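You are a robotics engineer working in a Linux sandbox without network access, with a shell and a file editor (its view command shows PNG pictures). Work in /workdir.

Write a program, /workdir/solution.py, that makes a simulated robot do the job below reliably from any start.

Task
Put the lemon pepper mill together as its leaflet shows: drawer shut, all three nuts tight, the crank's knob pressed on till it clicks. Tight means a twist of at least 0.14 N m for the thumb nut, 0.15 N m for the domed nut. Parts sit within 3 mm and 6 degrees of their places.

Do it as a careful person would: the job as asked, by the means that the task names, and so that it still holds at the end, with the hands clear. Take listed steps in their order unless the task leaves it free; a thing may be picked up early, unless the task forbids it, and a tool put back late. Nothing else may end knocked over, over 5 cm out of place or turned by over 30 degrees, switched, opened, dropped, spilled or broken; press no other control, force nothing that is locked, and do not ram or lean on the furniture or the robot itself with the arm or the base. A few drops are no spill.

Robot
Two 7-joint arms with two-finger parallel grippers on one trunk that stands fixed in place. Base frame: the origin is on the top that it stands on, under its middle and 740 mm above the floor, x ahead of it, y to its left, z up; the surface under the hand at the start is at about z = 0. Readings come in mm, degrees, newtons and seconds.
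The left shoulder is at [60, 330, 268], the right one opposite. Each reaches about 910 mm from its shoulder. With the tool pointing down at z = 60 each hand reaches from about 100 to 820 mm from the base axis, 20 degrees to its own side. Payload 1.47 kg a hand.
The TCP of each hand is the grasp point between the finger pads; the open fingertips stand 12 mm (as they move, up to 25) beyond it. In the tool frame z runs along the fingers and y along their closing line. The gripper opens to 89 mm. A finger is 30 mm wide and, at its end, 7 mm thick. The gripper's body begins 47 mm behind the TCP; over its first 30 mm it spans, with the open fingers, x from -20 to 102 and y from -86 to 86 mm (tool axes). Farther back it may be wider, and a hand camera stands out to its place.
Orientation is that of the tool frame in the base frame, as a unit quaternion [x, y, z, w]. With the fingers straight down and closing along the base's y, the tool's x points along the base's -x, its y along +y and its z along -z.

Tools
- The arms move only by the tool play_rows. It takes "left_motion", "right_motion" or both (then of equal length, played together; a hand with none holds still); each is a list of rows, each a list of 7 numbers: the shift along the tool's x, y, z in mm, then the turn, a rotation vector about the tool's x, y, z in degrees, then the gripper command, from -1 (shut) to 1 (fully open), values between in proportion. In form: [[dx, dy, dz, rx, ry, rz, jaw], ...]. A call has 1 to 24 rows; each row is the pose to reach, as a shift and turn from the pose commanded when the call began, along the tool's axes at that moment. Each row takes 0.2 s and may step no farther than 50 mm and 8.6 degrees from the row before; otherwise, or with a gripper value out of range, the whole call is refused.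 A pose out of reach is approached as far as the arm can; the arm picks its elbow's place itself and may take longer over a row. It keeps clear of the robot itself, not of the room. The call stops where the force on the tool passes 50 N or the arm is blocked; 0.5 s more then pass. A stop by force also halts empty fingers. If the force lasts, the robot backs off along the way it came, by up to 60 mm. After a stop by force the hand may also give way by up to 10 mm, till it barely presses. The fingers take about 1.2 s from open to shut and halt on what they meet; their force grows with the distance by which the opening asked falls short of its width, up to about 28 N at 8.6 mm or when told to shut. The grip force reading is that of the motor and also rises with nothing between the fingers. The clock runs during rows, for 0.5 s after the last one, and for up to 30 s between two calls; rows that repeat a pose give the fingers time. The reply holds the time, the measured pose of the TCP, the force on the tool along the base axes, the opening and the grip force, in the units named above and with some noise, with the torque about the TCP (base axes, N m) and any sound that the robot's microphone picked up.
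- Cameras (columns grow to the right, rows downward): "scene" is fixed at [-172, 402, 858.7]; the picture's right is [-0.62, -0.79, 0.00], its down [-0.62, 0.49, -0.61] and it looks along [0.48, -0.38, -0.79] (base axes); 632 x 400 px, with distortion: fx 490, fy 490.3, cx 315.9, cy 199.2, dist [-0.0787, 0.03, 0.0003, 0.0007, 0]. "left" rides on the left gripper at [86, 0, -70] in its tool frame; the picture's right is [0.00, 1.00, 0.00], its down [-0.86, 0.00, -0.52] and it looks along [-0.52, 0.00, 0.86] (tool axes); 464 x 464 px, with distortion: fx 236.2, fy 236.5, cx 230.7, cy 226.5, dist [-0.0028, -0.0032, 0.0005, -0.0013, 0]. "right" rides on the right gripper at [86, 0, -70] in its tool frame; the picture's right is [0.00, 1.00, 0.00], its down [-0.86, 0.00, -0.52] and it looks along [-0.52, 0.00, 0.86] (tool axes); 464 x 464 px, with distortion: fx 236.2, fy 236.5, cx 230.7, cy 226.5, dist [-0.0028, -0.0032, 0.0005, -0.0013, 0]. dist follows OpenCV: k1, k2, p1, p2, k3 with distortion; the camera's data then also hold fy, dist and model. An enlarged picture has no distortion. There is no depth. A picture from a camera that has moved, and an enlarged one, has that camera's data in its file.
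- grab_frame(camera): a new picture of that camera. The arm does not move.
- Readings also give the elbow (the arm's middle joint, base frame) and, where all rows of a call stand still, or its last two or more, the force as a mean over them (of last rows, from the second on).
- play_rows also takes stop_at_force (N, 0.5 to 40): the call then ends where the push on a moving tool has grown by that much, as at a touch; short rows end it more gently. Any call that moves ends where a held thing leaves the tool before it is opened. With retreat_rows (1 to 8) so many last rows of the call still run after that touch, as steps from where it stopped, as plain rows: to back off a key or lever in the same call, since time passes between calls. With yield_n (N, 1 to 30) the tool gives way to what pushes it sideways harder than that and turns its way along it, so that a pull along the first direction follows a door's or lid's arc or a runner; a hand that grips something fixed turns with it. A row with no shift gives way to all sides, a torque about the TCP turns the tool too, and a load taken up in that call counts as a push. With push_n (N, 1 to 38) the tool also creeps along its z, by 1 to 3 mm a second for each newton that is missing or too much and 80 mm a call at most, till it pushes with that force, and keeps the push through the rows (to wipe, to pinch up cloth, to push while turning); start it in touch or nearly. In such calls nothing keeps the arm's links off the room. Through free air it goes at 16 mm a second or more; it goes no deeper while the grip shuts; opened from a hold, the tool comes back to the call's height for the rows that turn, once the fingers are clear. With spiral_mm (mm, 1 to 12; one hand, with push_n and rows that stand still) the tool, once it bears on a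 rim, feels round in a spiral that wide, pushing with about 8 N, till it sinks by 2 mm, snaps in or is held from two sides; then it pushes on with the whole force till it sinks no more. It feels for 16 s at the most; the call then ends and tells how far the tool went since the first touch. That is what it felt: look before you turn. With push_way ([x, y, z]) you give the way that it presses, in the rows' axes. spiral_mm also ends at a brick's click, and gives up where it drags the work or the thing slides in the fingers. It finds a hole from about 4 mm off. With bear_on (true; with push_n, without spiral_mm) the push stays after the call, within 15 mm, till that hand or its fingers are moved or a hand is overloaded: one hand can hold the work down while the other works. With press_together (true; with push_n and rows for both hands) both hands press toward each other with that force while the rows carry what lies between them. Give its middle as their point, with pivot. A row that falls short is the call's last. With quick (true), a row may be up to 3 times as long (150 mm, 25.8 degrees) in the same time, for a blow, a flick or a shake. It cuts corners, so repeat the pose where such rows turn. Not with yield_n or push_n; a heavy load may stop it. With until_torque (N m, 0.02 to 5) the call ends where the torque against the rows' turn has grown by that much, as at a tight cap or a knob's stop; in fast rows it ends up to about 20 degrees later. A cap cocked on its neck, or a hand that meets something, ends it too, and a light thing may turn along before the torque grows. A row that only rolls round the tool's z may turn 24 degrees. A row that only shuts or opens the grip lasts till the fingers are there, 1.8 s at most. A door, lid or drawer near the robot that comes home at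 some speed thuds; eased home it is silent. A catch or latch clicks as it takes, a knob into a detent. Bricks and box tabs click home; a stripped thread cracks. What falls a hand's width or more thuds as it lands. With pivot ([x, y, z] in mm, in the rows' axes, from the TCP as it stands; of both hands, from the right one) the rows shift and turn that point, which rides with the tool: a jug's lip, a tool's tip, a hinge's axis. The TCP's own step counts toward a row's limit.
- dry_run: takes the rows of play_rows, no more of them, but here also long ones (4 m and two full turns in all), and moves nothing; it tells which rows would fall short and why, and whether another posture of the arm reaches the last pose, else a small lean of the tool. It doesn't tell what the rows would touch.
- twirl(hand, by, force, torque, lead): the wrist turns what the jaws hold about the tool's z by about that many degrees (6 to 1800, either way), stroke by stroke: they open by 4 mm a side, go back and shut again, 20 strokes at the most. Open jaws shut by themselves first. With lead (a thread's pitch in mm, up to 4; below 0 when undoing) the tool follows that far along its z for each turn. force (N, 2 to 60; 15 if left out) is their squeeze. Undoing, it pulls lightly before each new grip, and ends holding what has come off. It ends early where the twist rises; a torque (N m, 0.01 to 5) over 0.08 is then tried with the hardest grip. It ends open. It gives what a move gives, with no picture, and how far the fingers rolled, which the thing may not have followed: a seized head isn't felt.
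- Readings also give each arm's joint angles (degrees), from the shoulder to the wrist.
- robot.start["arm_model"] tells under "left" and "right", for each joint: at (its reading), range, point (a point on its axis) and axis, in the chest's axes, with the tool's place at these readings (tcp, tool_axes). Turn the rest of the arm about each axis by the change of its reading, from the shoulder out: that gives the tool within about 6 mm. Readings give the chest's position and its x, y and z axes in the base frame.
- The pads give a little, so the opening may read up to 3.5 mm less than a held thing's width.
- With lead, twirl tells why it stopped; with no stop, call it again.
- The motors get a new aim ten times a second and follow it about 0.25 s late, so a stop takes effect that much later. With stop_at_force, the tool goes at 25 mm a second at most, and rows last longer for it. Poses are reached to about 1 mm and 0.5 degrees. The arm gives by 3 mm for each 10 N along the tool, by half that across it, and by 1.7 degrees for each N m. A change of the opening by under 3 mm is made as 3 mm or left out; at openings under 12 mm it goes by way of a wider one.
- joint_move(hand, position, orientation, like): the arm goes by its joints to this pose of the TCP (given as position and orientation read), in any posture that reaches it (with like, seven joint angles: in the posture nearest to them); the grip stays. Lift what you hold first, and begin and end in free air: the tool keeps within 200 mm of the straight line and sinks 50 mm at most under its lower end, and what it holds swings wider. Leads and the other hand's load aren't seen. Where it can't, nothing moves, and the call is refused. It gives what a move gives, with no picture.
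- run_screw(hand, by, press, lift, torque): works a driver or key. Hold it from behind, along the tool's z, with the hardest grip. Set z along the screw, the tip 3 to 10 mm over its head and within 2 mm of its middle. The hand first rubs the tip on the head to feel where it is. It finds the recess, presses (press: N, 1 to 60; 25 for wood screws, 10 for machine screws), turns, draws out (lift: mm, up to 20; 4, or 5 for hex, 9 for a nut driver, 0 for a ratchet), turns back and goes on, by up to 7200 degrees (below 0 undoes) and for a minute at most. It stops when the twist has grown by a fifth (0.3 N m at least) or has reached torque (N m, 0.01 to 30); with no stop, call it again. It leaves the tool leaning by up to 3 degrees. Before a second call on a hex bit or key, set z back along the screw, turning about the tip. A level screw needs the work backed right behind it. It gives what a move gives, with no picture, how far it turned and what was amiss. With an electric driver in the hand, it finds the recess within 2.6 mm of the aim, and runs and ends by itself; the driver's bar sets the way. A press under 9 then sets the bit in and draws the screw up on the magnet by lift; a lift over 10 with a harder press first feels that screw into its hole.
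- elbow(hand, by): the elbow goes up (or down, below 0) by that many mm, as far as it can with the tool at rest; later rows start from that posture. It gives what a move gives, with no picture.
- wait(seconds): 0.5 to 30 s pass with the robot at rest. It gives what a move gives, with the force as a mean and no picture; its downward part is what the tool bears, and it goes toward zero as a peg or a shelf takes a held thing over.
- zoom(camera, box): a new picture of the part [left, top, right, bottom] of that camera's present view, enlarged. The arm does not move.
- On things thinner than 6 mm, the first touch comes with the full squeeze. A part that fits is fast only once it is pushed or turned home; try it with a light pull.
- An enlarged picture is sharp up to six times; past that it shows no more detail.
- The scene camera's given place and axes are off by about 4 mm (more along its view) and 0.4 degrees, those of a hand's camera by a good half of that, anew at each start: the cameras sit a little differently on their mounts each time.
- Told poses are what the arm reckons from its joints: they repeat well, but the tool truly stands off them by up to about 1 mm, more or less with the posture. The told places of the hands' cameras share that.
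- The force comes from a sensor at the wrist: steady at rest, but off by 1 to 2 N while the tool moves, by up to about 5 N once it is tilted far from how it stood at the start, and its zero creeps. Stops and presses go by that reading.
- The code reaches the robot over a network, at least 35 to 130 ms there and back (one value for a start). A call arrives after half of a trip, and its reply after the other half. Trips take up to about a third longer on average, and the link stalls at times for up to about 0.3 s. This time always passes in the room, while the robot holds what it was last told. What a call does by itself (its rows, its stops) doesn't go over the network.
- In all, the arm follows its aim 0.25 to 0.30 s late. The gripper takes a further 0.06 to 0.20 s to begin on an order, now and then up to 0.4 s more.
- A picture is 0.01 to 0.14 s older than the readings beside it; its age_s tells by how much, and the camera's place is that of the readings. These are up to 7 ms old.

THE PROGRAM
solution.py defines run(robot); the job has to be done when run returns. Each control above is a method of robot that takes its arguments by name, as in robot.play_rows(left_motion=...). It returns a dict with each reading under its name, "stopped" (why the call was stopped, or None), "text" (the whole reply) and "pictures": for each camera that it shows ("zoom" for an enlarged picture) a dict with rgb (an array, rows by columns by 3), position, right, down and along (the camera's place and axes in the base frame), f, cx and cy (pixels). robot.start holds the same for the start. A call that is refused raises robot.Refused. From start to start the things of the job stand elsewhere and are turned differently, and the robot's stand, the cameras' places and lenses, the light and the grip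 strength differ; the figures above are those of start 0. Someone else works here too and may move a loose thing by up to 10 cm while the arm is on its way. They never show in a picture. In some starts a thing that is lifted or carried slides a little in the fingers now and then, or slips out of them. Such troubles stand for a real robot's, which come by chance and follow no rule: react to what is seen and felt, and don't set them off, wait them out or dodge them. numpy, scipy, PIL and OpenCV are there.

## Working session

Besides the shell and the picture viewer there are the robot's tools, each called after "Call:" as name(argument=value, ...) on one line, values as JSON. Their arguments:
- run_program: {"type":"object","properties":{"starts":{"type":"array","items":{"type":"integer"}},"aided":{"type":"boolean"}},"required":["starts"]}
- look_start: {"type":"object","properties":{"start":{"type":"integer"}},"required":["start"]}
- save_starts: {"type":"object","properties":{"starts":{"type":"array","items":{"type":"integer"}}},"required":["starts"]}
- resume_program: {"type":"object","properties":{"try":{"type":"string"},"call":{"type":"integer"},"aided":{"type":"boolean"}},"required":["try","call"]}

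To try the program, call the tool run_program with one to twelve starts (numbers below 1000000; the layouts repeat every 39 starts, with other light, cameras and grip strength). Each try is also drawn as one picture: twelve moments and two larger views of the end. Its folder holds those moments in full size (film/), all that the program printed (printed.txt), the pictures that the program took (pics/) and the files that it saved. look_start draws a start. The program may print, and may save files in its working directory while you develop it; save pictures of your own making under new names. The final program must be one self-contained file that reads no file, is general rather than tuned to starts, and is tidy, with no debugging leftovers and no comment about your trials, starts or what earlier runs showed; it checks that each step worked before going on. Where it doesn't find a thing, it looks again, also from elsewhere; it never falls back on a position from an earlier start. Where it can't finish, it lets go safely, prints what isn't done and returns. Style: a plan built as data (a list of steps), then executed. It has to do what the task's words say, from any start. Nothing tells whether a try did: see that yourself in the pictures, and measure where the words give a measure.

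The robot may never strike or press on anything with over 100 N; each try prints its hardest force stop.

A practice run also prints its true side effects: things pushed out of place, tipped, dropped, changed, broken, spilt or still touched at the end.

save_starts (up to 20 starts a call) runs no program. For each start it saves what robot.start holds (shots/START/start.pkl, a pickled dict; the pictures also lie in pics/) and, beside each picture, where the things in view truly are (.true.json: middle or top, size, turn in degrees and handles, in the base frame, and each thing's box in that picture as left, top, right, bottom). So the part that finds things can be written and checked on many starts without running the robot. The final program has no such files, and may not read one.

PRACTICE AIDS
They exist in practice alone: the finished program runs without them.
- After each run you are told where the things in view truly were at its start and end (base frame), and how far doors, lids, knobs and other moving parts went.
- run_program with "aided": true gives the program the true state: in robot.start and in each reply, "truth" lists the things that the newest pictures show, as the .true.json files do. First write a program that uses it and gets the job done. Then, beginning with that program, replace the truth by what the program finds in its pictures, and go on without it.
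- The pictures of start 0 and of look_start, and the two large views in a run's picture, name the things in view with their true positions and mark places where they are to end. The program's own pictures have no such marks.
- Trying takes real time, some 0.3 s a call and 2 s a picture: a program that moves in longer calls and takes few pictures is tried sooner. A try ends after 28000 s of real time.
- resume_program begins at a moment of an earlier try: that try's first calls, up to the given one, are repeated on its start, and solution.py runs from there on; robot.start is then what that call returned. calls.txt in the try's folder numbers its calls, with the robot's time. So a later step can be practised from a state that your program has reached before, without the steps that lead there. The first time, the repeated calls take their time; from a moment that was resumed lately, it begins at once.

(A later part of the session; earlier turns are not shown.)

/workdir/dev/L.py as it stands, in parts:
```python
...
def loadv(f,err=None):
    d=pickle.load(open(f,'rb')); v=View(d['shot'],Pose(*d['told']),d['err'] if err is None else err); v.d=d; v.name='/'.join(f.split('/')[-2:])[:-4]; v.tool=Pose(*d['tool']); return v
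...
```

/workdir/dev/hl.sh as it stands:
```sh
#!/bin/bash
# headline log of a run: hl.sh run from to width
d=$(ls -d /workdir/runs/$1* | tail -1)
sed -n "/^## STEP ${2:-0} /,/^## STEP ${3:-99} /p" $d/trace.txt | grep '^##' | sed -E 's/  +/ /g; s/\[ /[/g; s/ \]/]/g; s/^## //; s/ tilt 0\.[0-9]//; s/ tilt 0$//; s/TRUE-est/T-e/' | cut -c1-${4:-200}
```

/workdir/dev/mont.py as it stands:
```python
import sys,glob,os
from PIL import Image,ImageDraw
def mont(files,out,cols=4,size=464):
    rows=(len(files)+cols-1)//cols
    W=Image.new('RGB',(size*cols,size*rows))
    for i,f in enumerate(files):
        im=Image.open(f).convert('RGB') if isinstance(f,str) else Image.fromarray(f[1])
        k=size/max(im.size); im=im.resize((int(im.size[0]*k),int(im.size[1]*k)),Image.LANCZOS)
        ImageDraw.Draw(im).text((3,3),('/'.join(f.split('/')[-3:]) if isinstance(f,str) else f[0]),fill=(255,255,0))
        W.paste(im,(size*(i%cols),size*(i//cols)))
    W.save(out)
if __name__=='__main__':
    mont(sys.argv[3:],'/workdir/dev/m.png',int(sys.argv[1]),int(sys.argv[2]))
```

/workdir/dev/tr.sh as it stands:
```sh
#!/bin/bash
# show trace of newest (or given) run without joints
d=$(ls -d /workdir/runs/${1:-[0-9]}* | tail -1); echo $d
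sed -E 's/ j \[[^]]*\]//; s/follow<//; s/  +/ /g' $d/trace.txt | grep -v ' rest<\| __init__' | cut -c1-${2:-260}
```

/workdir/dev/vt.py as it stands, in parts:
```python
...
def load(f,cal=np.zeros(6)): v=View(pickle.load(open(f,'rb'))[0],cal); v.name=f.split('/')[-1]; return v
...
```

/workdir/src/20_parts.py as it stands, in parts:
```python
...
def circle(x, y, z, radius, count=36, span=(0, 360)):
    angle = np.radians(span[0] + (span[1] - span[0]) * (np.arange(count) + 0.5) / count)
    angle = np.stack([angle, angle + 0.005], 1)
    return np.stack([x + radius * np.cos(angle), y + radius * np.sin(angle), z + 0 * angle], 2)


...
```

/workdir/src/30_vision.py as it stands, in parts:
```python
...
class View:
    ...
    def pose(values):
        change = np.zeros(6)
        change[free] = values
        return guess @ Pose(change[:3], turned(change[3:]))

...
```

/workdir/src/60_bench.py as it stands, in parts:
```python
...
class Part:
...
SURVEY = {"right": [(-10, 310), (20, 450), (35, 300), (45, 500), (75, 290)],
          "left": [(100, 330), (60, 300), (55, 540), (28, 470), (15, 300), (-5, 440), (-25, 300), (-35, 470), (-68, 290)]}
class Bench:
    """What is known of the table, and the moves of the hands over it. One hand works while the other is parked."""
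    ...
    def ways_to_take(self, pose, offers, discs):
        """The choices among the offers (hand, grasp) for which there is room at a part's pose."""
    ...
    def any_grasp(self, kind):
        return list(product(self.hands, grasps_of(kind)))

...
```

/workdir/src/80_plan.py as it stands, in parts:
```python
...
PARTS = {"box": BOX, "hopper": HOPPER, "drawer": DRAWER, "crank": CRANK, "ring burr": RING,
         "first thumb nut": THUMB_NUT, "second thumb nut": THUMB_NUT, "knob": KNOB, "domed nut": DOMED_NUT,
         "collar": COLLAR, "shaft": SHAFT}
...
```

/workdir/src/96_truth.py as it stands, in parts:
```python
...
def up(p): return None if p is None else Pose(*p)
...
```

View /workdir/dev/m.png

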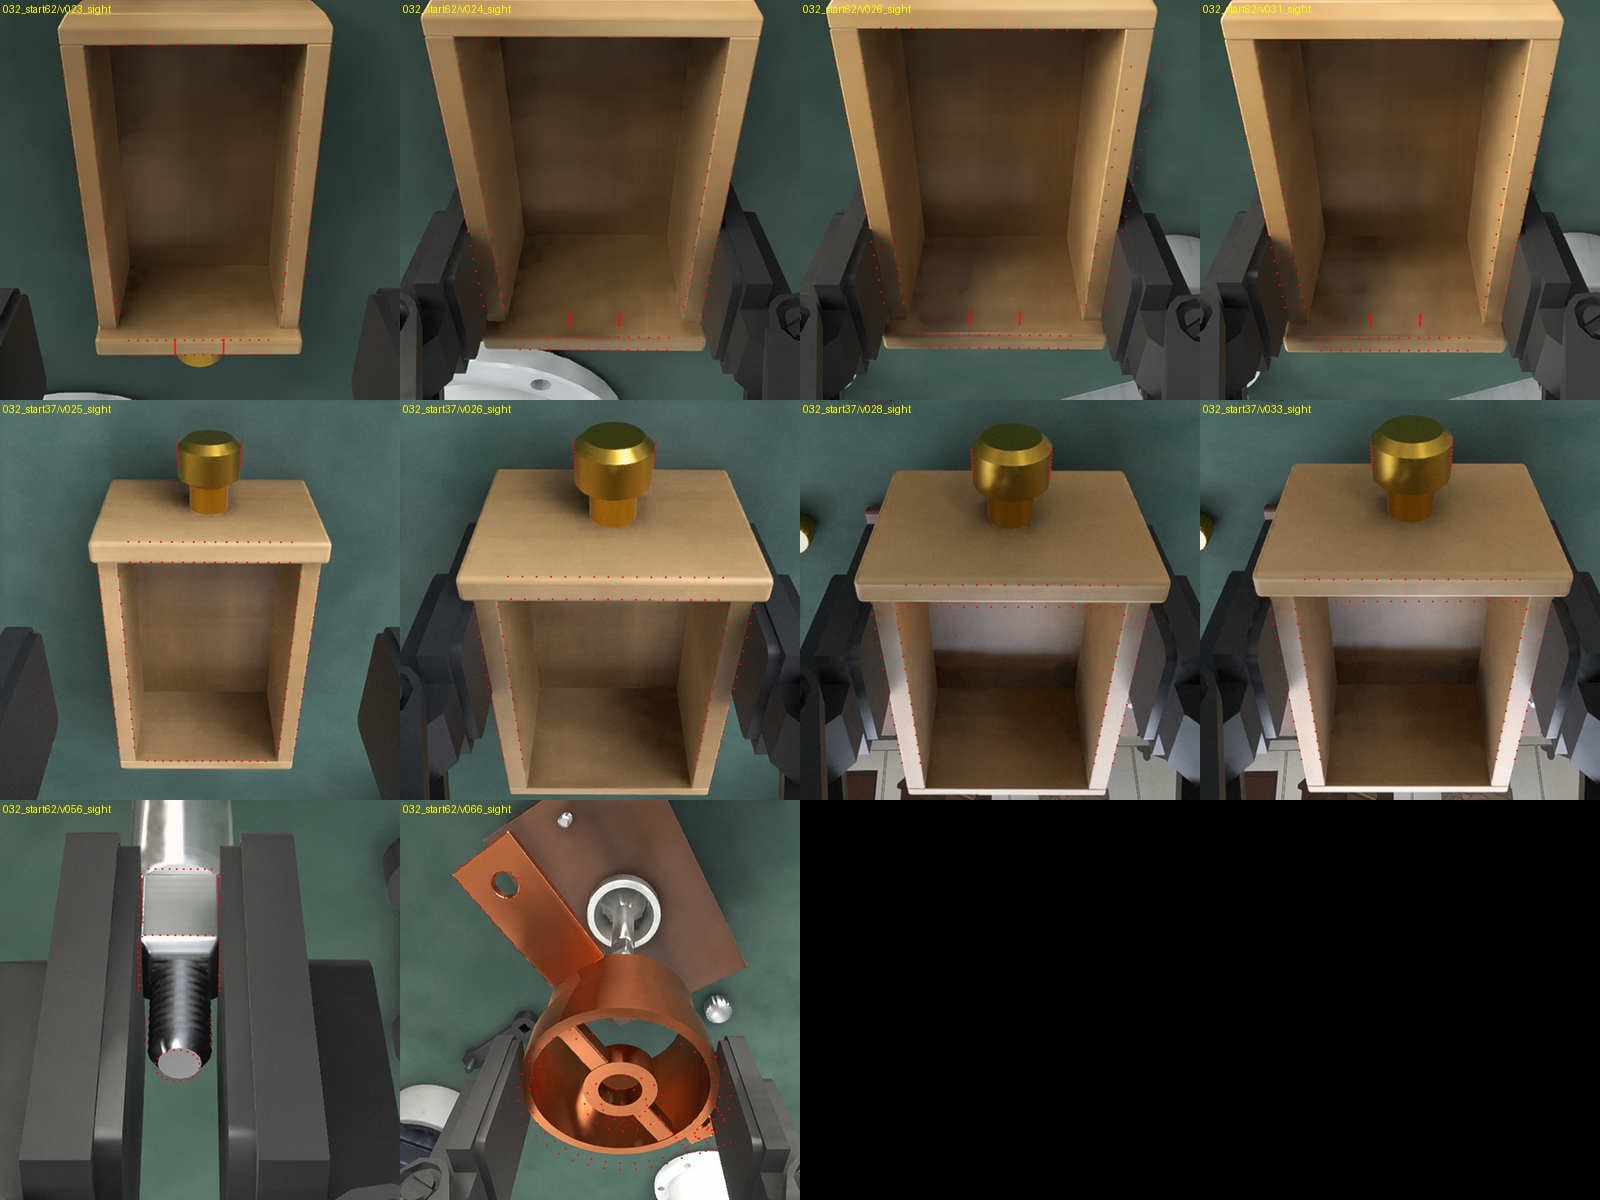

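```bash
cd /workdir; dev/hl.sh 032_start45 1 8 260; dev/tr.sh 032_start45 170 | tail -16; dev/hl.sh 032_start47 1 4 200;  dev/hl.sh 032_start47 4 13 300 | grep 'DRY\|take\|wrench\|height\|STEP' | head -32
```

```text
STEP 1 make room round the box t: 171.9 cpu 11
site [392.21 144.1 0.] yaw 153.2 from [392.21 174.1 0.] yaw 93.2 tilt 0.0 90 []
take box right (0, 36) lean 0 cost 1.3
fit box [392.14 175. 0.] yaw 93.3 q 0.68 n 111 moved [-0.07 0.9 0.] 0.0 T-e [-0.14 0. 0.] dyaw -0.3
fit box [391.91 175.58 0.] yaw 93.4 q 0.65 n 94 moved [-0.23 0.59 0.] 0.1 T-e [-0.91 -0.58 0.] dyaw -0.4
fit box [393.11 144.2 0.] yaw 153.0 q 0.68 n 112 moved [0.89 0.1 0.] -0.2 T-e [0.89 0.8 0.] dyaw 0.0
STEP 2 slide the drawer in t: 204.7 cpu 13
take drawer left (0, 42) lean 30 cost 4.3
fit drawer [176.35 463.03 0.] yaw 132.0 q 0.66 n 128 moved [-0.29 -1.51 0.] -0.1 T-e [4.21 4.37 0.] dyaw -0.0
fit drawer [177.43 463.98 0.] yaw 131.7 q 0.65 n 128 moved [1.09 0.95 0.] -0.3 T-e [3.12 3.43 0.] dyaw 0.3
DRY left 13 [167.22 94.87 30.5] yaw -137.9 tilt 30.0 stretch 176 roll -80 left hand would fall short: row 4, 5, 6, 7, 8, 9, 10, 11, 12, 13 (row 4: the arm would meet the robot's body; short by 32.0 mm and 0.0 degrees; another posture of the arm reaches the las
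DRY left 13 [158.38 127.13 30.5] yaw -167.9 tilt 30.0 stretch 210 roll -51 left hand would fall short: row 4, 5, 6, 7, 8, 9, 10, 11, 12, 13 (row 4: the arm would meet the robot's body; short by 15.0 mm and 2.0 degrees; another posture of the arm reaches the la
DRY left 15 [144.35 131.49 30.5] yaw 162.1 tilt 30.0 stretch 243 roll -32 left hand would fall short: row 5, 6, 7, 8, 9, 10, 11, 12, 13, 14, 15 (row 5: the arm would meet the robot's body; short by 9.0 mm and 2.0 degrees; another posture of the arm reaches the
DRY left 15 [159.35 131.49 30.5] yaw 162.1 tilt 30.0 stretch 253 roll -30 left hand would fall short: row 5, 6, 7, 8, 9, 10, 11, 12, 13, 14, 15 (row 5: the arm would meet the robot's body; short by 5.0 mm and 1.0 degrees; another posture of the arm reaches the
DRY left 14 [158.38 112.13 30.5] yaw -167.9 tilt 30.0 stretch 219 roll -53 left hand would fall short: row 4, 5, 6, 7, 8, 9, 10, 11, 12, 13, 14 (row 4: the arm would meet the robot's body; short by 9.0 mm and 1.0 degrees; another posture of the arm reaches the
DRY left 15 [144.35 116.49 30.5] yaw 162.1 tilt 30.0 stretch 254 roll -33 left hand would fall short: row 5, 6, 7, 8, 9, 10, 11, 12, 13, 14, 15 (row 5: the arm would meet the robot's body; short by 13.0 mm and 3.0 degrees; another posture of the arm reaches th
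DRY left 15 [159.35 116.49 30.5] yaw 162.1 tilt 30.0 stretch 264 roll -31 left hand would fall short: row 5, 6, 7, 8, 9, 10, 11, 12, 13, 14, 15 (row 5: the arm would meet the robot's body; short by 9.0 mm and 2.0 degrees; another posture of the arm reaches the
DRY left 15 [129.35 116.49 30.5] yaw 162.1 tilt 30.0 stretch 244 roll -36 left hand would fall short: row 5, 6, 7, 8, 9, 10, 11, 12, 13, 14, 15 (row 5: the arm would meet the robot's body; short by 16.0 mm and 3.0 degrees; another posture of the arm reaches th
DRY left 16 [159.35 101.49 30.5] yaw 162.1 tilt 30.0 stretch 275 roll -33 left hand would fall short: row 5, 6, 7, 8, 9, 10, 11, 12, 13, 14, 15, 16 (row 5: the arm would meet the robot's body; short by 5.0 mm and 1.0 degrees; another posture of the arm reaches
DRY left 15 [114.35 116.49 30.5] yaw 162.1 tilt 30.0 stretch 235 roll -38 left hand would fall short: row 5, 6, 7, 8, 9, 10, 11, 12, 13, 14, 15 (row 5: the arm would meet the robot's body; short by 19.0 mm and 4.0 degrees; another posture of the arm reaches th
DRY left 16 [139.87 132.78 30.5] yaw 132.1 tilt 30.0 stretch 266 roll -13 left hand would fall short: row 8, 9, 10, 11, 12, 13, 14, 15, 16 (row 8: the arm would meet the robot's body; short by 16.0 mm and 6.0 degrees; another posture of the arm reaches the las
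DRY left 16 [124.87 132.78 30.5] yaw 132.1 tilt 30.0 stretch 258 roll -15 left hand would fall short: row 7, 8, 9, 10, 11, 12, 13, 14, 15, 16 (row 7: the arm would meet the robot's body; short by 11.0 mm and 4.0 degrees; another posture of the arm reaches the 
DRY left 16 [174.35 101.49 30.5] yaw 162.1 tilt 30.0 stretch 285 roll -31 left hand would fall short: row 6, 7, 8, 9, 10, 11, 12, 13, 14, 15, 16 (row 6: the arm would meet the robot's body; short by 20.0 mm and 5.0 degrees; another posture of the arm reaches t
DRY left 13 [182.22 64.87 30.5] yaw -137.9 tilt 30.0 stretch 206 roll -83 left hand would fall short: row 3, 4, 5, 6, 7, 8, 9, 10, 11, 12, 13 (row 3: the arm would meet the robot's body; short by 4.0 mm and 0.0 degrees; another posture of the arm reaches the l
DRY left 14 [143.38 112.13 30.5] yaw -167.9 tilt 30.0 stretch 208 roll -55 left hand would fall short: row 4, 5, 6, 7, 8, 9, 10, 11, 12, 13, 14 (row 4: the arm would meet the robot's body; short by 16.0 mm and 2.0 degrees; another posture of the arm reaches th
DRY left 17 [154.87 117.78 30.5] yaw 132.1 tilt 30.0 stretch 286 roll -12 left hand would fall short: row 8, 9, 10, 11, 12, 13, 14, 15, 16, 17 (row 8: the arm would meet the robot's body; short by 4.0 mm and 1.0 degrees; another posture of the arm reaches the 
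DRY left 17 [169.87 117.78 30.5] yaw 132.1 tilt 30.0 stretch 294 roll -10 left hand would fall short: row 9, 10, 11 (row 9: the arm would meet the robot's body; short by 10.0 mm and 4.0 degrees; another posture of the arm reaches the last pose)
DRY left 17 [139.87 117.78 30.5] yaw 132.1 tilt 30.0 stretch 279 roll -14 left hand would fall short: row 8, 9, 10, 11, 12, 13, 14, 15, 16, 17 (row 8: the arm would meet the robot's body; short by 13.0 mm and 5.0 degrees; another posture of the arm reaches the
DRY left 16 [174.35 86.49 30.5] yaw 162.1 tilt 30.0 stretch 296 roll -33 left hand would fall short: row 5, 6, 7, 8, 9, 10, 11, 12, 13, 14, 15, 16 (row 5: the arm would meet the robot's body; short by 5.0 mm and 1.0 degrees; another posture of the arm reaches 
DRY left 16 [154.87 132.78 30.5] yaw 132.1 tilt 30.0 stretch 273 roll -11 left hand would fall short: row 8, 9, 10, 11, 12, 13, 14, 15, 16 (row 8: the arm would meet the robot's body; short by 6.0 mm and 2.0 degrees; another posture of the arm reaches the last
TROUBLE slide the drawer in there is no free place for the drawer
fit drawer [224.17 464.44 0.] yaw 131.7 q 0.67 n 128 moved [-0.83 -0.56 0.] -0.0 T-e [4.38 3.96 0.] dyaw 0.3
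take drawer left (0, 64) lean 30 cost 5.1
fit drawer [224.63 464.6 0.] yaw 131.7 q 0.66 n 128 moved [0.46 0.16 0.] -0.1 T-e [3.92 3.81 0.] dyaw 0.3
fit drawer [221.75 462.54 0.] yaw 131.2 q 0.42 n 128 moved [-2.88 -2.06 0.] -0.5 T-e [6.8 5.87 0.] dyaw 0.8
TROUBLE slide the drawer in the drawer is not where it was
find drawer [(0.53, [225.0, 466.0], 132), (0.35, [169.0, 415.0], -48)]
take drawer left (0, 64) lean 30 cost 5.1
fit drawer [224.7 464.42 0.] yaw 131.7 q 0.68 n 128 moved [-0.19 -1.17 0.] -0.2 T-e [3.85 3.98 0.] dyaw 0.3
fit drawer [222.34 462.63 0.] yaw 131.4 q 0.44 n 128 moved [-2.37 -1.8 0.] -0.3 T-e [6.21 5.78 0.] dyaw 0.6
TROUBLE slide the drawer in the drawer is not where it was
find drawer [(0.54, [225.0, 465.0], 132), (0.37, [173.0, 419.0], -48)]
take drawer left (0, 64) lean 30 cost 5.1
fit drawer [225.19 464.33 0.] yaw 131.9 q 0.67 n 128 moved [0.25 -0.68 0.] -0.3 T-e [3.36 4.08 0.] dyaw 0.1
fit drawer [222.34 462.72 0.] yaw 131.4 q 0.51 n 128 moved [-2.85 -1.61 0.] -0.4 T-e [6.21 5.69 0.] dyaw 0.6
TROUBLE slide the drawer in the drawer is not where it was
find drawer [(0.53, [225.0, 465.0], 132), (0.4, [174.0, 419.0], -48)]
take drawer left (0, 64) lean 30 cost 5.1
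fit drawer [225.47 464.49 0.] yaw 131.9 q 0.67 n 128 moved [0.04 -0.96 0.] -0.3 T-e [3.08 3.92 0.] dyaw 0.1
fit drawer [226.22 466.02 0.] yaw 131.3 q 0.64 n 128 moved [0.75 1.53 0.] -0.6 T-e [2.33 2.39 0.] dyaw 0.7
fit drawer [193.71 118.94 0.] yaw 131.5 q 0.62 n 128 moved [-1.29 -1.06 0.] 0.2 T-e [3.84 3.46 0.] dyaw 0.5
take drawer left (0, 19) lean 0 cost 2.2
fit drawer [193.83 119.16 0.] yaw 131.7 q 0.64 n 128 moved [0.12 0.21 0.] 0.1 T-e [3.72 3.25 0.] dyaw 0.3
fit drawer [193.83 118.73 0.] yaw 131.3 q 0.62 n 104 moved [0. -0.42 0.] -0.3 T-e [3.72 3.67 0.] dyaw 0.7
fit box [393.23 143.94 0.] yaw 152.8 q 1.00 n 129 moved [0.12 -0.26 0.] -0.2 T-e [0.77 1.06 0.] dyaw 0.2
fit drawer [459.23 272.55 117.9] yaw 153.0 q 0.57 n 104 moved [0.38 -0.34 -0.] 0.2 T-e [2.94 5.29 0.1] dyaw -0.0
TROUBLE slide the drawer in the drawer does not go into the box's mouth
fit drawer [195.85 119.75 0.] yaw 152.7 q 0.64 n 128 moved [0.85 -0.25 0.] 0.1 T-e [2.32 4.09 0.] dyaw 0.3
PIC v049_sight
## fit drawer [459.23 272.55 117.9 ] yaw 153.0 tilt 0.3 q 0.57 n 104 moved [ 0.38 -0.34 -0. ] 0.2 TRUE-est [2.94 5.29 0.1 ] dyaw -0.0 tilt 0
t: 423.7 l feel<slide_in<carry_out [450.5 255. 52.2] yaw -117.0 F [ 0.3 -0.8 -0.2] T [0.12 0.04 0.01] w 56.4 
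t: 425.0 l feel<slide_in<carry_out [450.7 254.9 40.2] yaw -117.1 F [ 0. -0.4 -0.7] T [0.07 0.01 0.01] w 56.4 
t: 425.9 l move<settle<slide_in [446. 246. 40.7] yaw -117.1 F [ 0.1 0.3 -0.3] T [-0.04 0.02 0. ] w 56.4 
t: 429.9 l feel<slide_in<carry_out [446.6 246.1 33.6] yaw -117.1 F [ 0.2 -0.4 -0.6] T [0.06 0.03 0.01] w 56.4 
t: 431.2 l move<slide_in<carry_out [451.1 255.1 34.2] yaw -117.1 F [-0.1 -0.6 -0.5] T [ 0.08 -0.02 0. ] w 56.4 
## TROUBLE slide the drawer in the drawer does not go into the box's mouth
t: 435.6 l move<travel<put_down [186.2 102.4 50.7] yaw -116.9 F [-0.1 -0.5 -0.4] T [ 0.07 -0.01 0.02] w 56.4 
t: 437.5 l feel<put_down<<genexpr> [186.4 103. 34.4] yaw -117.0 F [ 0. -0.3 -0.6] T [0.06 0.01 0.02] w 56.4 
t: 439.5 l feel<put_down<<genexpr> [186.8 102.7 29.7] yaw -117.0 F [-0.4 -0.4 1.1] T [ 0.11 -0.04 0.01] w 56.4 stopped in row 7 (left hand): the force on the tool changed
t: 440.8 l open_to<let_go<put_down<<genexpr> [186.9 102.7 29.7] yaw -117.0 F [ 0.1 -0.4 -0.1] T [0.07 0.01 0.01] w 68.4 
t: 442.5 l move<let_go<put_down [186.9 103. 77.4] yaw -117.0 F [-0.2 -0.4 -0.5] T [ 0.06 -0.01 0.01] w 68.4 
PIC v050_sight
## fit drawer [195.85 119.75 0. ] yaw 152.7 tilt 0.0 q 0.64 n 128 moved [ 0.85 -0.25 0. ] 0.1 TRUE-est [2.32 4.09 0. ] dyaw 0.3 tilt 0
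t: 449.4 l move<stand_back<carry_out [369.9 442.7 400.1] yaw -160.0 F [ 0. -0.7 -0.2] T [0.1 0. 0.01] w 68.4 
STEP 1 make room round the box t: 168.2 cpu 11
site [351.51 58.1 0.] yaw 152.5 from [351.51 58.1 0.] yaw 107.5 tilt 0.0 90 []
take box right (0, 36) lean 0 cost 1.4
fit box [351.3 58.28 0.] yaw 107.5 q 1.00 n 110 moved [-0.21 0.18 0.] -0.0 T-e [-0.3 -0.28 0.] dyaw -0.5
fit box [350.54 58.23 0.] yaw 107.7 q 0.99 n 83 moved [-0.76 -0.05 0.] 0.2 T-e [-0.54 -0.23 0.] dyaw 0.3
fit box [351.5 57.42 0.] yaw 152.5 q 0.97 n 111 moved [-0. -0.69 0.] -0.1 T-e [-0.5 -0.42 0.] dyaw -0.5
STEP 2 slide the drawer in t: 199.3 cpu 12
take drawer right (0, 19) lean 0 cost 1.3
fit drawer [215.9 210.54 0.] yaw 174.5 q 0.93 n 128 moved [-0.33 -1.08 0.] 0.3 T-e [-0.86 -0.7 0.] dyaw -0.5
fit drawer [215.75 210.78 0.] yaw 174.8 q 0.75 n 104 moved [-0.14 0.24 0.] 0.3 T-e [0.28 -0.93 0.] dyaw -0.8
fit box [351.49 57.38 0.] yaw 152.4 q 1.00 n 130 moved [-0.01 -0.03 0.] -0.0 T-e [-0.49 -0.38 0.] dyaw -0.4
fit drawer [418.2 185.07 117.58] yaw 152.1 q 0.79 n 104 moved [0.47 -0.51 0.] -0.1 T-e [-0.58 -1.47 -0.58] dyaw -0.1
STEP 3 push the drawer shut t: 251.3 cpu 12
fit box [351. 56.58 0.] yaw 152.5 q 0.96 n 136 moved [-0.49 -0.8 0.] 0.1 T-e [-0. 0.42 0.] dyaw -0.5
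drawer out -1.6935317467478797 True
STEP 4 set the ring burr in t: 273.9 cpu 13
STEP 4 set the ring burr in t: 273.9 cpu 13
take ring burr right (0, 0) lean 0 cost 3.8
height 0.4987288299886288 True
STEP 5 set the shaft in t: 311.7 cpu 13
DRY right 11 [177.48 359.39 96.48] yaw -172.6 stretch 628 roll 73 right hand would fall short: row 10, 11 (row 10: the arm would meet the other arm; short by 48.0 mm and 2.0 degrees; no clear posture reaches the last pose from here; it does with the tool turned by [9.0, 12.0, 0.0] degrees about the 
DRY right 11 [177.48 359.39 96.48] yaw -82.6 stretch 628 roll -17 right hand would fall short: row 10, 11 (row 10: the arm would meet the other arm; short by 46.0 mm and 6.0 degrees; no clear posture reaches the last pose from here)
DRY right 10 [178.04 358.96 65.82] yaw -37.6 tilt 15.0 stretch 596 roll -67 right hand would fall short: row 8, 9, 10 (row 8: the arm would meet the other arm; short by 6.0 mm and 2.0 degrees; no clear posture reaches the last pose from here)
DRY right 10 [178.04 358.96 65.82] yaw 142.4 tilt 15.0 stretch 596 roll 113 right hand would fall short: row 10 (row 10: the arm would meet the robot's body; short by 6.0 mm and 0.0 degrees; no clear posture reaches the last pose from here)
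DRY right 9 [177.91 358.83 65.82] yaw -52.6 tilt 15.0 stretch 582 roll -51 right hand would fall short: row 8, 9 (row 8: the arm would meet the other arm; short by 44.0 mm and 9.0 degrees; no clear posture reaches the last pose from here)
DRY right 7 [181.95 353.53 64.76] yaw -52.6 tilt 30.0 stretch 545 roll -56 right hand would fall short: row 7 (row 7: the arm would meet the other arm; short by 76.0 mm and 0.0 degrees; no clear posture reaches the last pose from here)
DRY right 8 [183.31 354.89 64.76] yaw -37.6 tilt 30.0 stretch 573 roll -72 right hand would fall short: row 8 (row 8: the arm would meet the other arm; short by 68.0 mm and 0.0 degrees; another posture of the arm reaches the last pose)
take shaft right (0, 0) lean 15 cost 5.0
take shaft right (0, 0) lean 15 cost 4.0
take shaft right (0, 0) lean 0 cost 1.4
height -0.9027939457564145 True
STEP 6 set the hopper on t: 381.4 cpu 16
take hopper right (0, 0) lean 0 cost 1.3
height -0.3957316031533651 True
STEP 7 set the first thumb nut on t: 426.8 cpu 16
take first thumb nut right (0, 0) lean 0 cost 1.6
height -0.6988388864860013 True
STEP 8 tighten the first thumb nut t: 463.2 cpu 17
wrench first thumb nut 44.0 0.22666666666666668 -0.01
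STEP 9 set the second thumb nut on t: 641.5 cpu 18
take second thumb nut right (0, 0) lean 0 cost 2.1
height 1.1007735646485628 True
STEP 10 tighten the second thumb nut t: 678.4 cpu 19
wrench second thumb nut 108.0 0.22333333333333336 -0.01
STEP 11 set the collar on t: 892.9 cpu 20
take collar right (0, 0) lean 0 cost 2.2
height 0.20065127558650886 True
STEP 12 set the crank on t: 932.2 cpu 21
```

```bash
cd /workdir; dev/hl.sh 032_start47 12 13 300 | head -12; python3 - <<'E'
import pickle,glob
last={}
for f in sorted(glob.glob('/workdir/runs/032_start47/v*.pkl')):
    for t in pickle.load(open(f,'rb'))['truth']:
        if t['name'] in('crank knob',):
            if last.get(t['name'])!=t['centre']: print(f[-20:],t['name'],t['centre'])
            last[t['name']]=t['centre']
E
dev/hl.sh 032_start47 0 1 200; d=runs/032_start45;  python3 dev/L.py 3 500 $d/v02[2-7]*
```

```text
STEP 12 set the crank on t: 932.2 cpu 21
take crank left (30, 0) lean 0 cost 1.6
fit crank [375.45 -95.76 0.] yaw -129.8 q 0.95 n 110 moved [-1.05 0.19 0.] -0.7 T-e [0.58 -0.04 0.] dyaw 0.8
fit crank [375.44 -96.21 0.] yaw -130.0 q 0.89 n 94 moved [-0.01 -0.46 0.] -0.2 T-e [1.06 0.03 0.] dyaw -0.0
DRY left 12 [365.77 83.67 152.9] yaw -117.9 stretch 343 roll -101 left hand would fall short: row 11, 12 (row 11: joint 2, 7 at its end (1 is at the shoulder); short by 2.0 mm and 20.0 degrees; another posture of the arm reaches the last pose)
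TROUBLE set the crank on the arm cannot bring the crank to its place
fit crank [360.21 -120.23 0.] yaw -130.0 q 0.94 n 110 moved [0.21 -0.23 0.] -0.1 T-e [1.28 0.04 0.] dyaw 0.0
take crank left (30, 0) lean 0 cost 1.6
fit crank [360.07 -120.35 0.] yaw -130.0 q 0.98 n 110 moved [-0.15 -0.12 0.] 0.0 T-e [1.43 0.16 0.] dyaw 0.0
fit crank [359.81 -120.04 0.] yaw -130.1 q 0.73 n 94 moved [-0.25 0.31 0.] -0.1 T-e [0.69 -0.15 0.] dyaw 0.1
DRY left 12 [365.64 83.45 153.8] yaw -117.7 stretch 344 roll -101 left hand would fall short: row 11, 12 (row 11: joint 2, 7 at its end (1 is at the shoulder); short by 2.0 mm and 20.0 degrees; another posture of the arm reaches the last pose)
TROUBLE set the crank on the arm cannot bring the crank to its place
47/v001_overview.pkl crank knob [238.0, 6.0, 17.0]
art47/v056_sight.pkl crank knob [191.0, -74.0, 17.0]
STEP 0 find the parts t: 1.1 cpu 0
find mill box [(0.57, [350.0, 58.0], -73), (0.73, [350.0, 58.0], 107)]
calibrated left [-2.47 0.4 -3.11 0.12 0.09 0.12] [350.48 58.47 0.] yaw 106.9 [np.float64(0.9577205882352942), np.float64(0.7132352941176471)]
DRY right 16 [350.48 58.47 160.] yaw -16.8 stretch 432 roll -110 right hand would fall short: row 16 (row 16: the arm would meet the robot's body; short by 5.0 mm and 31.0 degrees; another posture of 
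calibrated right [-0.99 2.85 -3.49 -0.03 0.09 -0.05] [351.51 58.1 0.] yaw 107.5 [np.float64(0.9852941176470589), np.float64(0.7377450980392157)]
find hopper [(0.93, [350.0, 245.0], 95)]
find drawer [(0.57, [216.0, 212.0], 174), (0.5, [207.0, 137.0], -6)]
find crank [(1.11, [376.0, -96.0], -129), (0.72, [335.0, -150.0], 53)]
find ring burr [(0.77, [99.0, 75.0], 0)]
find thumb nut [(0.91, [32.0, 120.0], 0), (0.83, [272.0, -67.0], 0)]
find thumb nut [(0.83, [272.0, -67.0], 0)]
find crank knob [(1.01, [238.0, 7.0], 0)]
find domed nut [(0.9, [108.0, -0.0], 0)]
find setting collar [(0.97, [128.0, -89.0], 0)]
find burr shaft [(0.76, [177.0, 359.0], 7), (0.46, [378.0, -430.0], 4)]
STEP 1 make room round the box t: 168.2 cpu 11
```

View /workdir/dev/m.png

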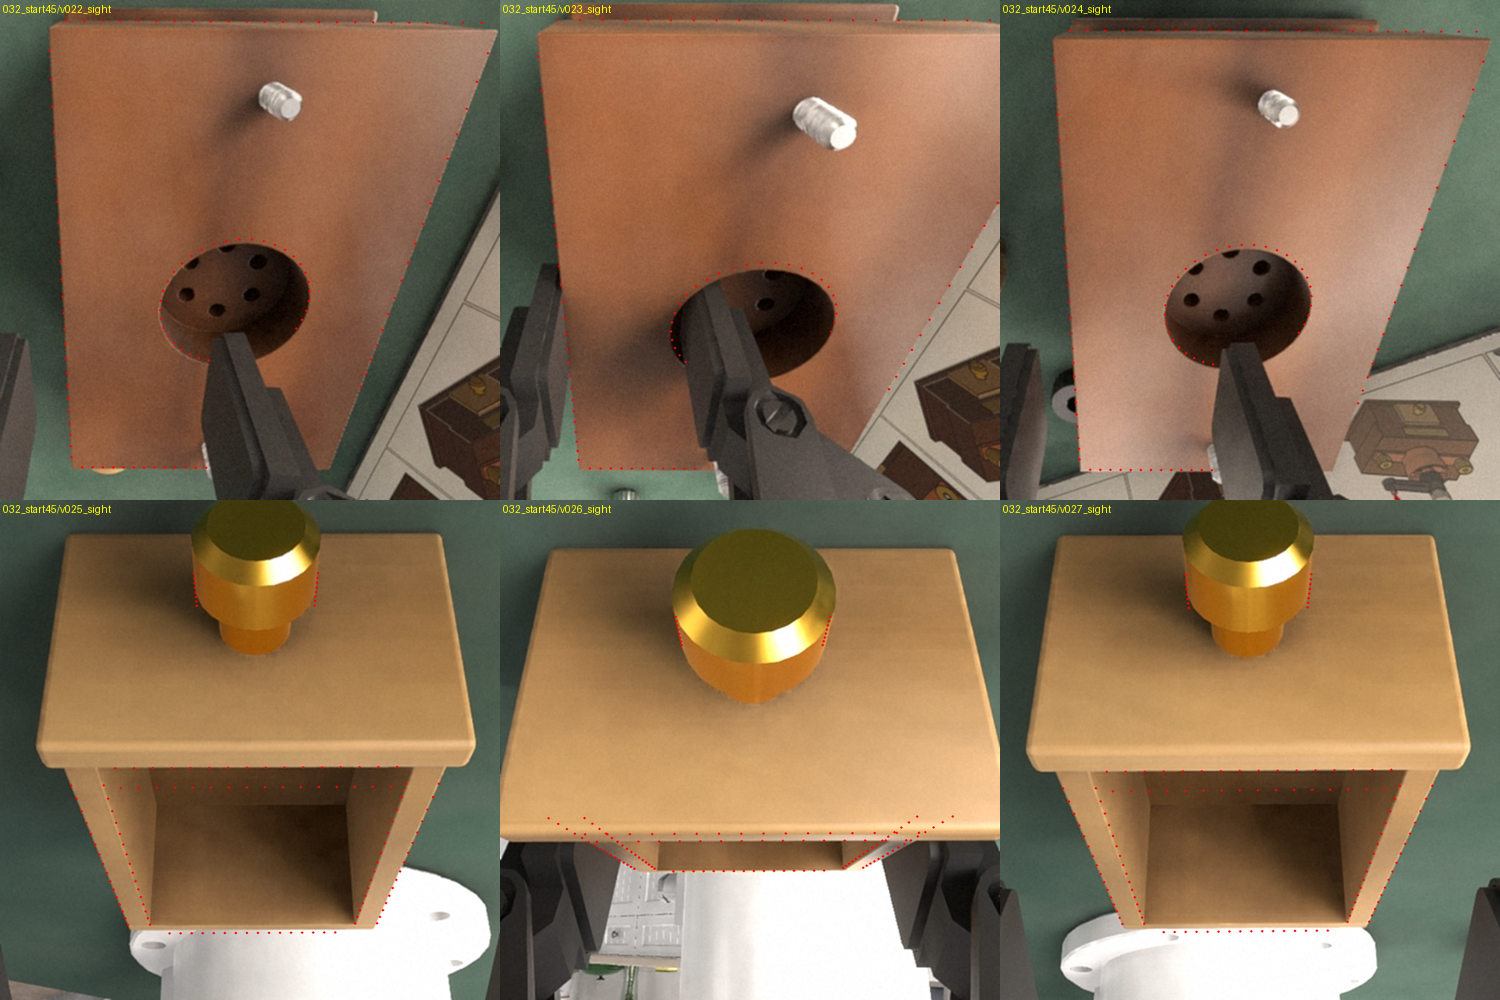

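```bash
cd /workdir; cat > dev/B.py <<'E'
exec(open('/workdir/dev/L.py').read().split("if __name__")[0])
class R:
    class Refused(Exception): pass
def load_bench(run,step):
    d=sorted(glob.glob('/workdir/runs/%s*'%run))[-1]; s=int(d.split('start')[-1])
    r=R(); r.start=pickle.load(open('/workdir/shots/%d/start.pkl'%(s%39),'rb')); r.start.setdefault('stopped',None); r.start.setdefault('text','')
    st=pickle.load(open(d+'/state%02d.pkl'%step,'rb'))
    r.start['arm_model']={s:h[3] for s,h in zip(SURVEY,st['hands'])}
    bench=Bench(r,[Part(n,k) for n,k in PARTS.items()])
    for part,(p,f) in zip(bench.parts,st['parts']): part.pose,part.fitted=up(p),f
    for h,v in zip(bench.hands,st['hands']): h.mount_error,h.table_tone,h.jaw=v[:3]
    bench.hand=bench.hands[st['hand']]
    for k,v in st['rest'].items(): setattr(bench,k,v)
    return bench
def draw(bench,extra=None,name=''):
    im=np.full((840,1600,3),60,np.uint8); im[cv2.resize(bench.on_table.astype(np.uint8),(1600,840))>0]=(60,110,90)
    P=lambda x,y:(int(y+600),int(x+60))
    for x,y,r,t in bench.clutter: cv2.circle(im,P(x,y),int(r),(200,120,40) if t==95 else (int(t*.9),)*3,-1)
    for x,y,r,t in bench.robot_discs: cv2.circle(im,P(x,y),int(r),(255,255,255),2)
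    for p in bench.parts:
        for x,y,r,t in p.discs: cv2.circle(im,P(x,y),int(r),(255,255,0),2)
    if extra is not None:
        for x,y,z in extra: cv2.circle(im,P(x,y),2,(255,0,255),-1)
    return (name,im[::-1,::-1][:,250:].copy())
E
cat > dev/t10.py <<'E'
exec(open('/workdir/dev/B.py').read())
b=load_bench('032_start62',9); p=b.part('second thumb nut'); print(p.pose.at)
print(len(b.ways_to_take(p.pose,b.any_grasp(p.kind),b.robot_discs)))
ims=[draw(b)]
for f in sorted(glob.glob('/workdir/runs/032_start62/v00[1-3]*')): v=loadv(f); ims.append((v.name,v.rgb))
mont(ims,'/workdir/dev/m.png',2,700)
last=None
for f in sorted(glob.glob('/workdir/runs/032_start47/v*.pkl')):
    for t in pickle.load(open(f,'rb'))['truth']:
        if t['name']=='crank knob' and t['centre'][0]>230: last=f
print(last)
E
python3 dev/t10.py; grep -n 'PIC v05[0-6]\|STEP \(7\|8\|9\|10\) ' runs/032_start47/trace.txt
```

```text
[ 148.85 -321.73    0.  ]
10
/workdir/runs/032_start47/v055_sight.pkl
328:## STEP 7 set the first thumb nut on t: 426.8 cpu 16
340:PIC v050_sight
346:PIC v051_sight
350:PIC v052_sight
362:PIC v053_sight
365:## STEP 8 tighten the first thumb nut t: 463.2 cpu 17
370:PIC v054_sight
477:PIC v055_sight
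480:## STEP 9 set the second thumb nut on t: 641.5 cpu 18
486:PIC v056_sight
517:## STEP 10 tighten the second thumb nut t: 678.4 cpu 19
```

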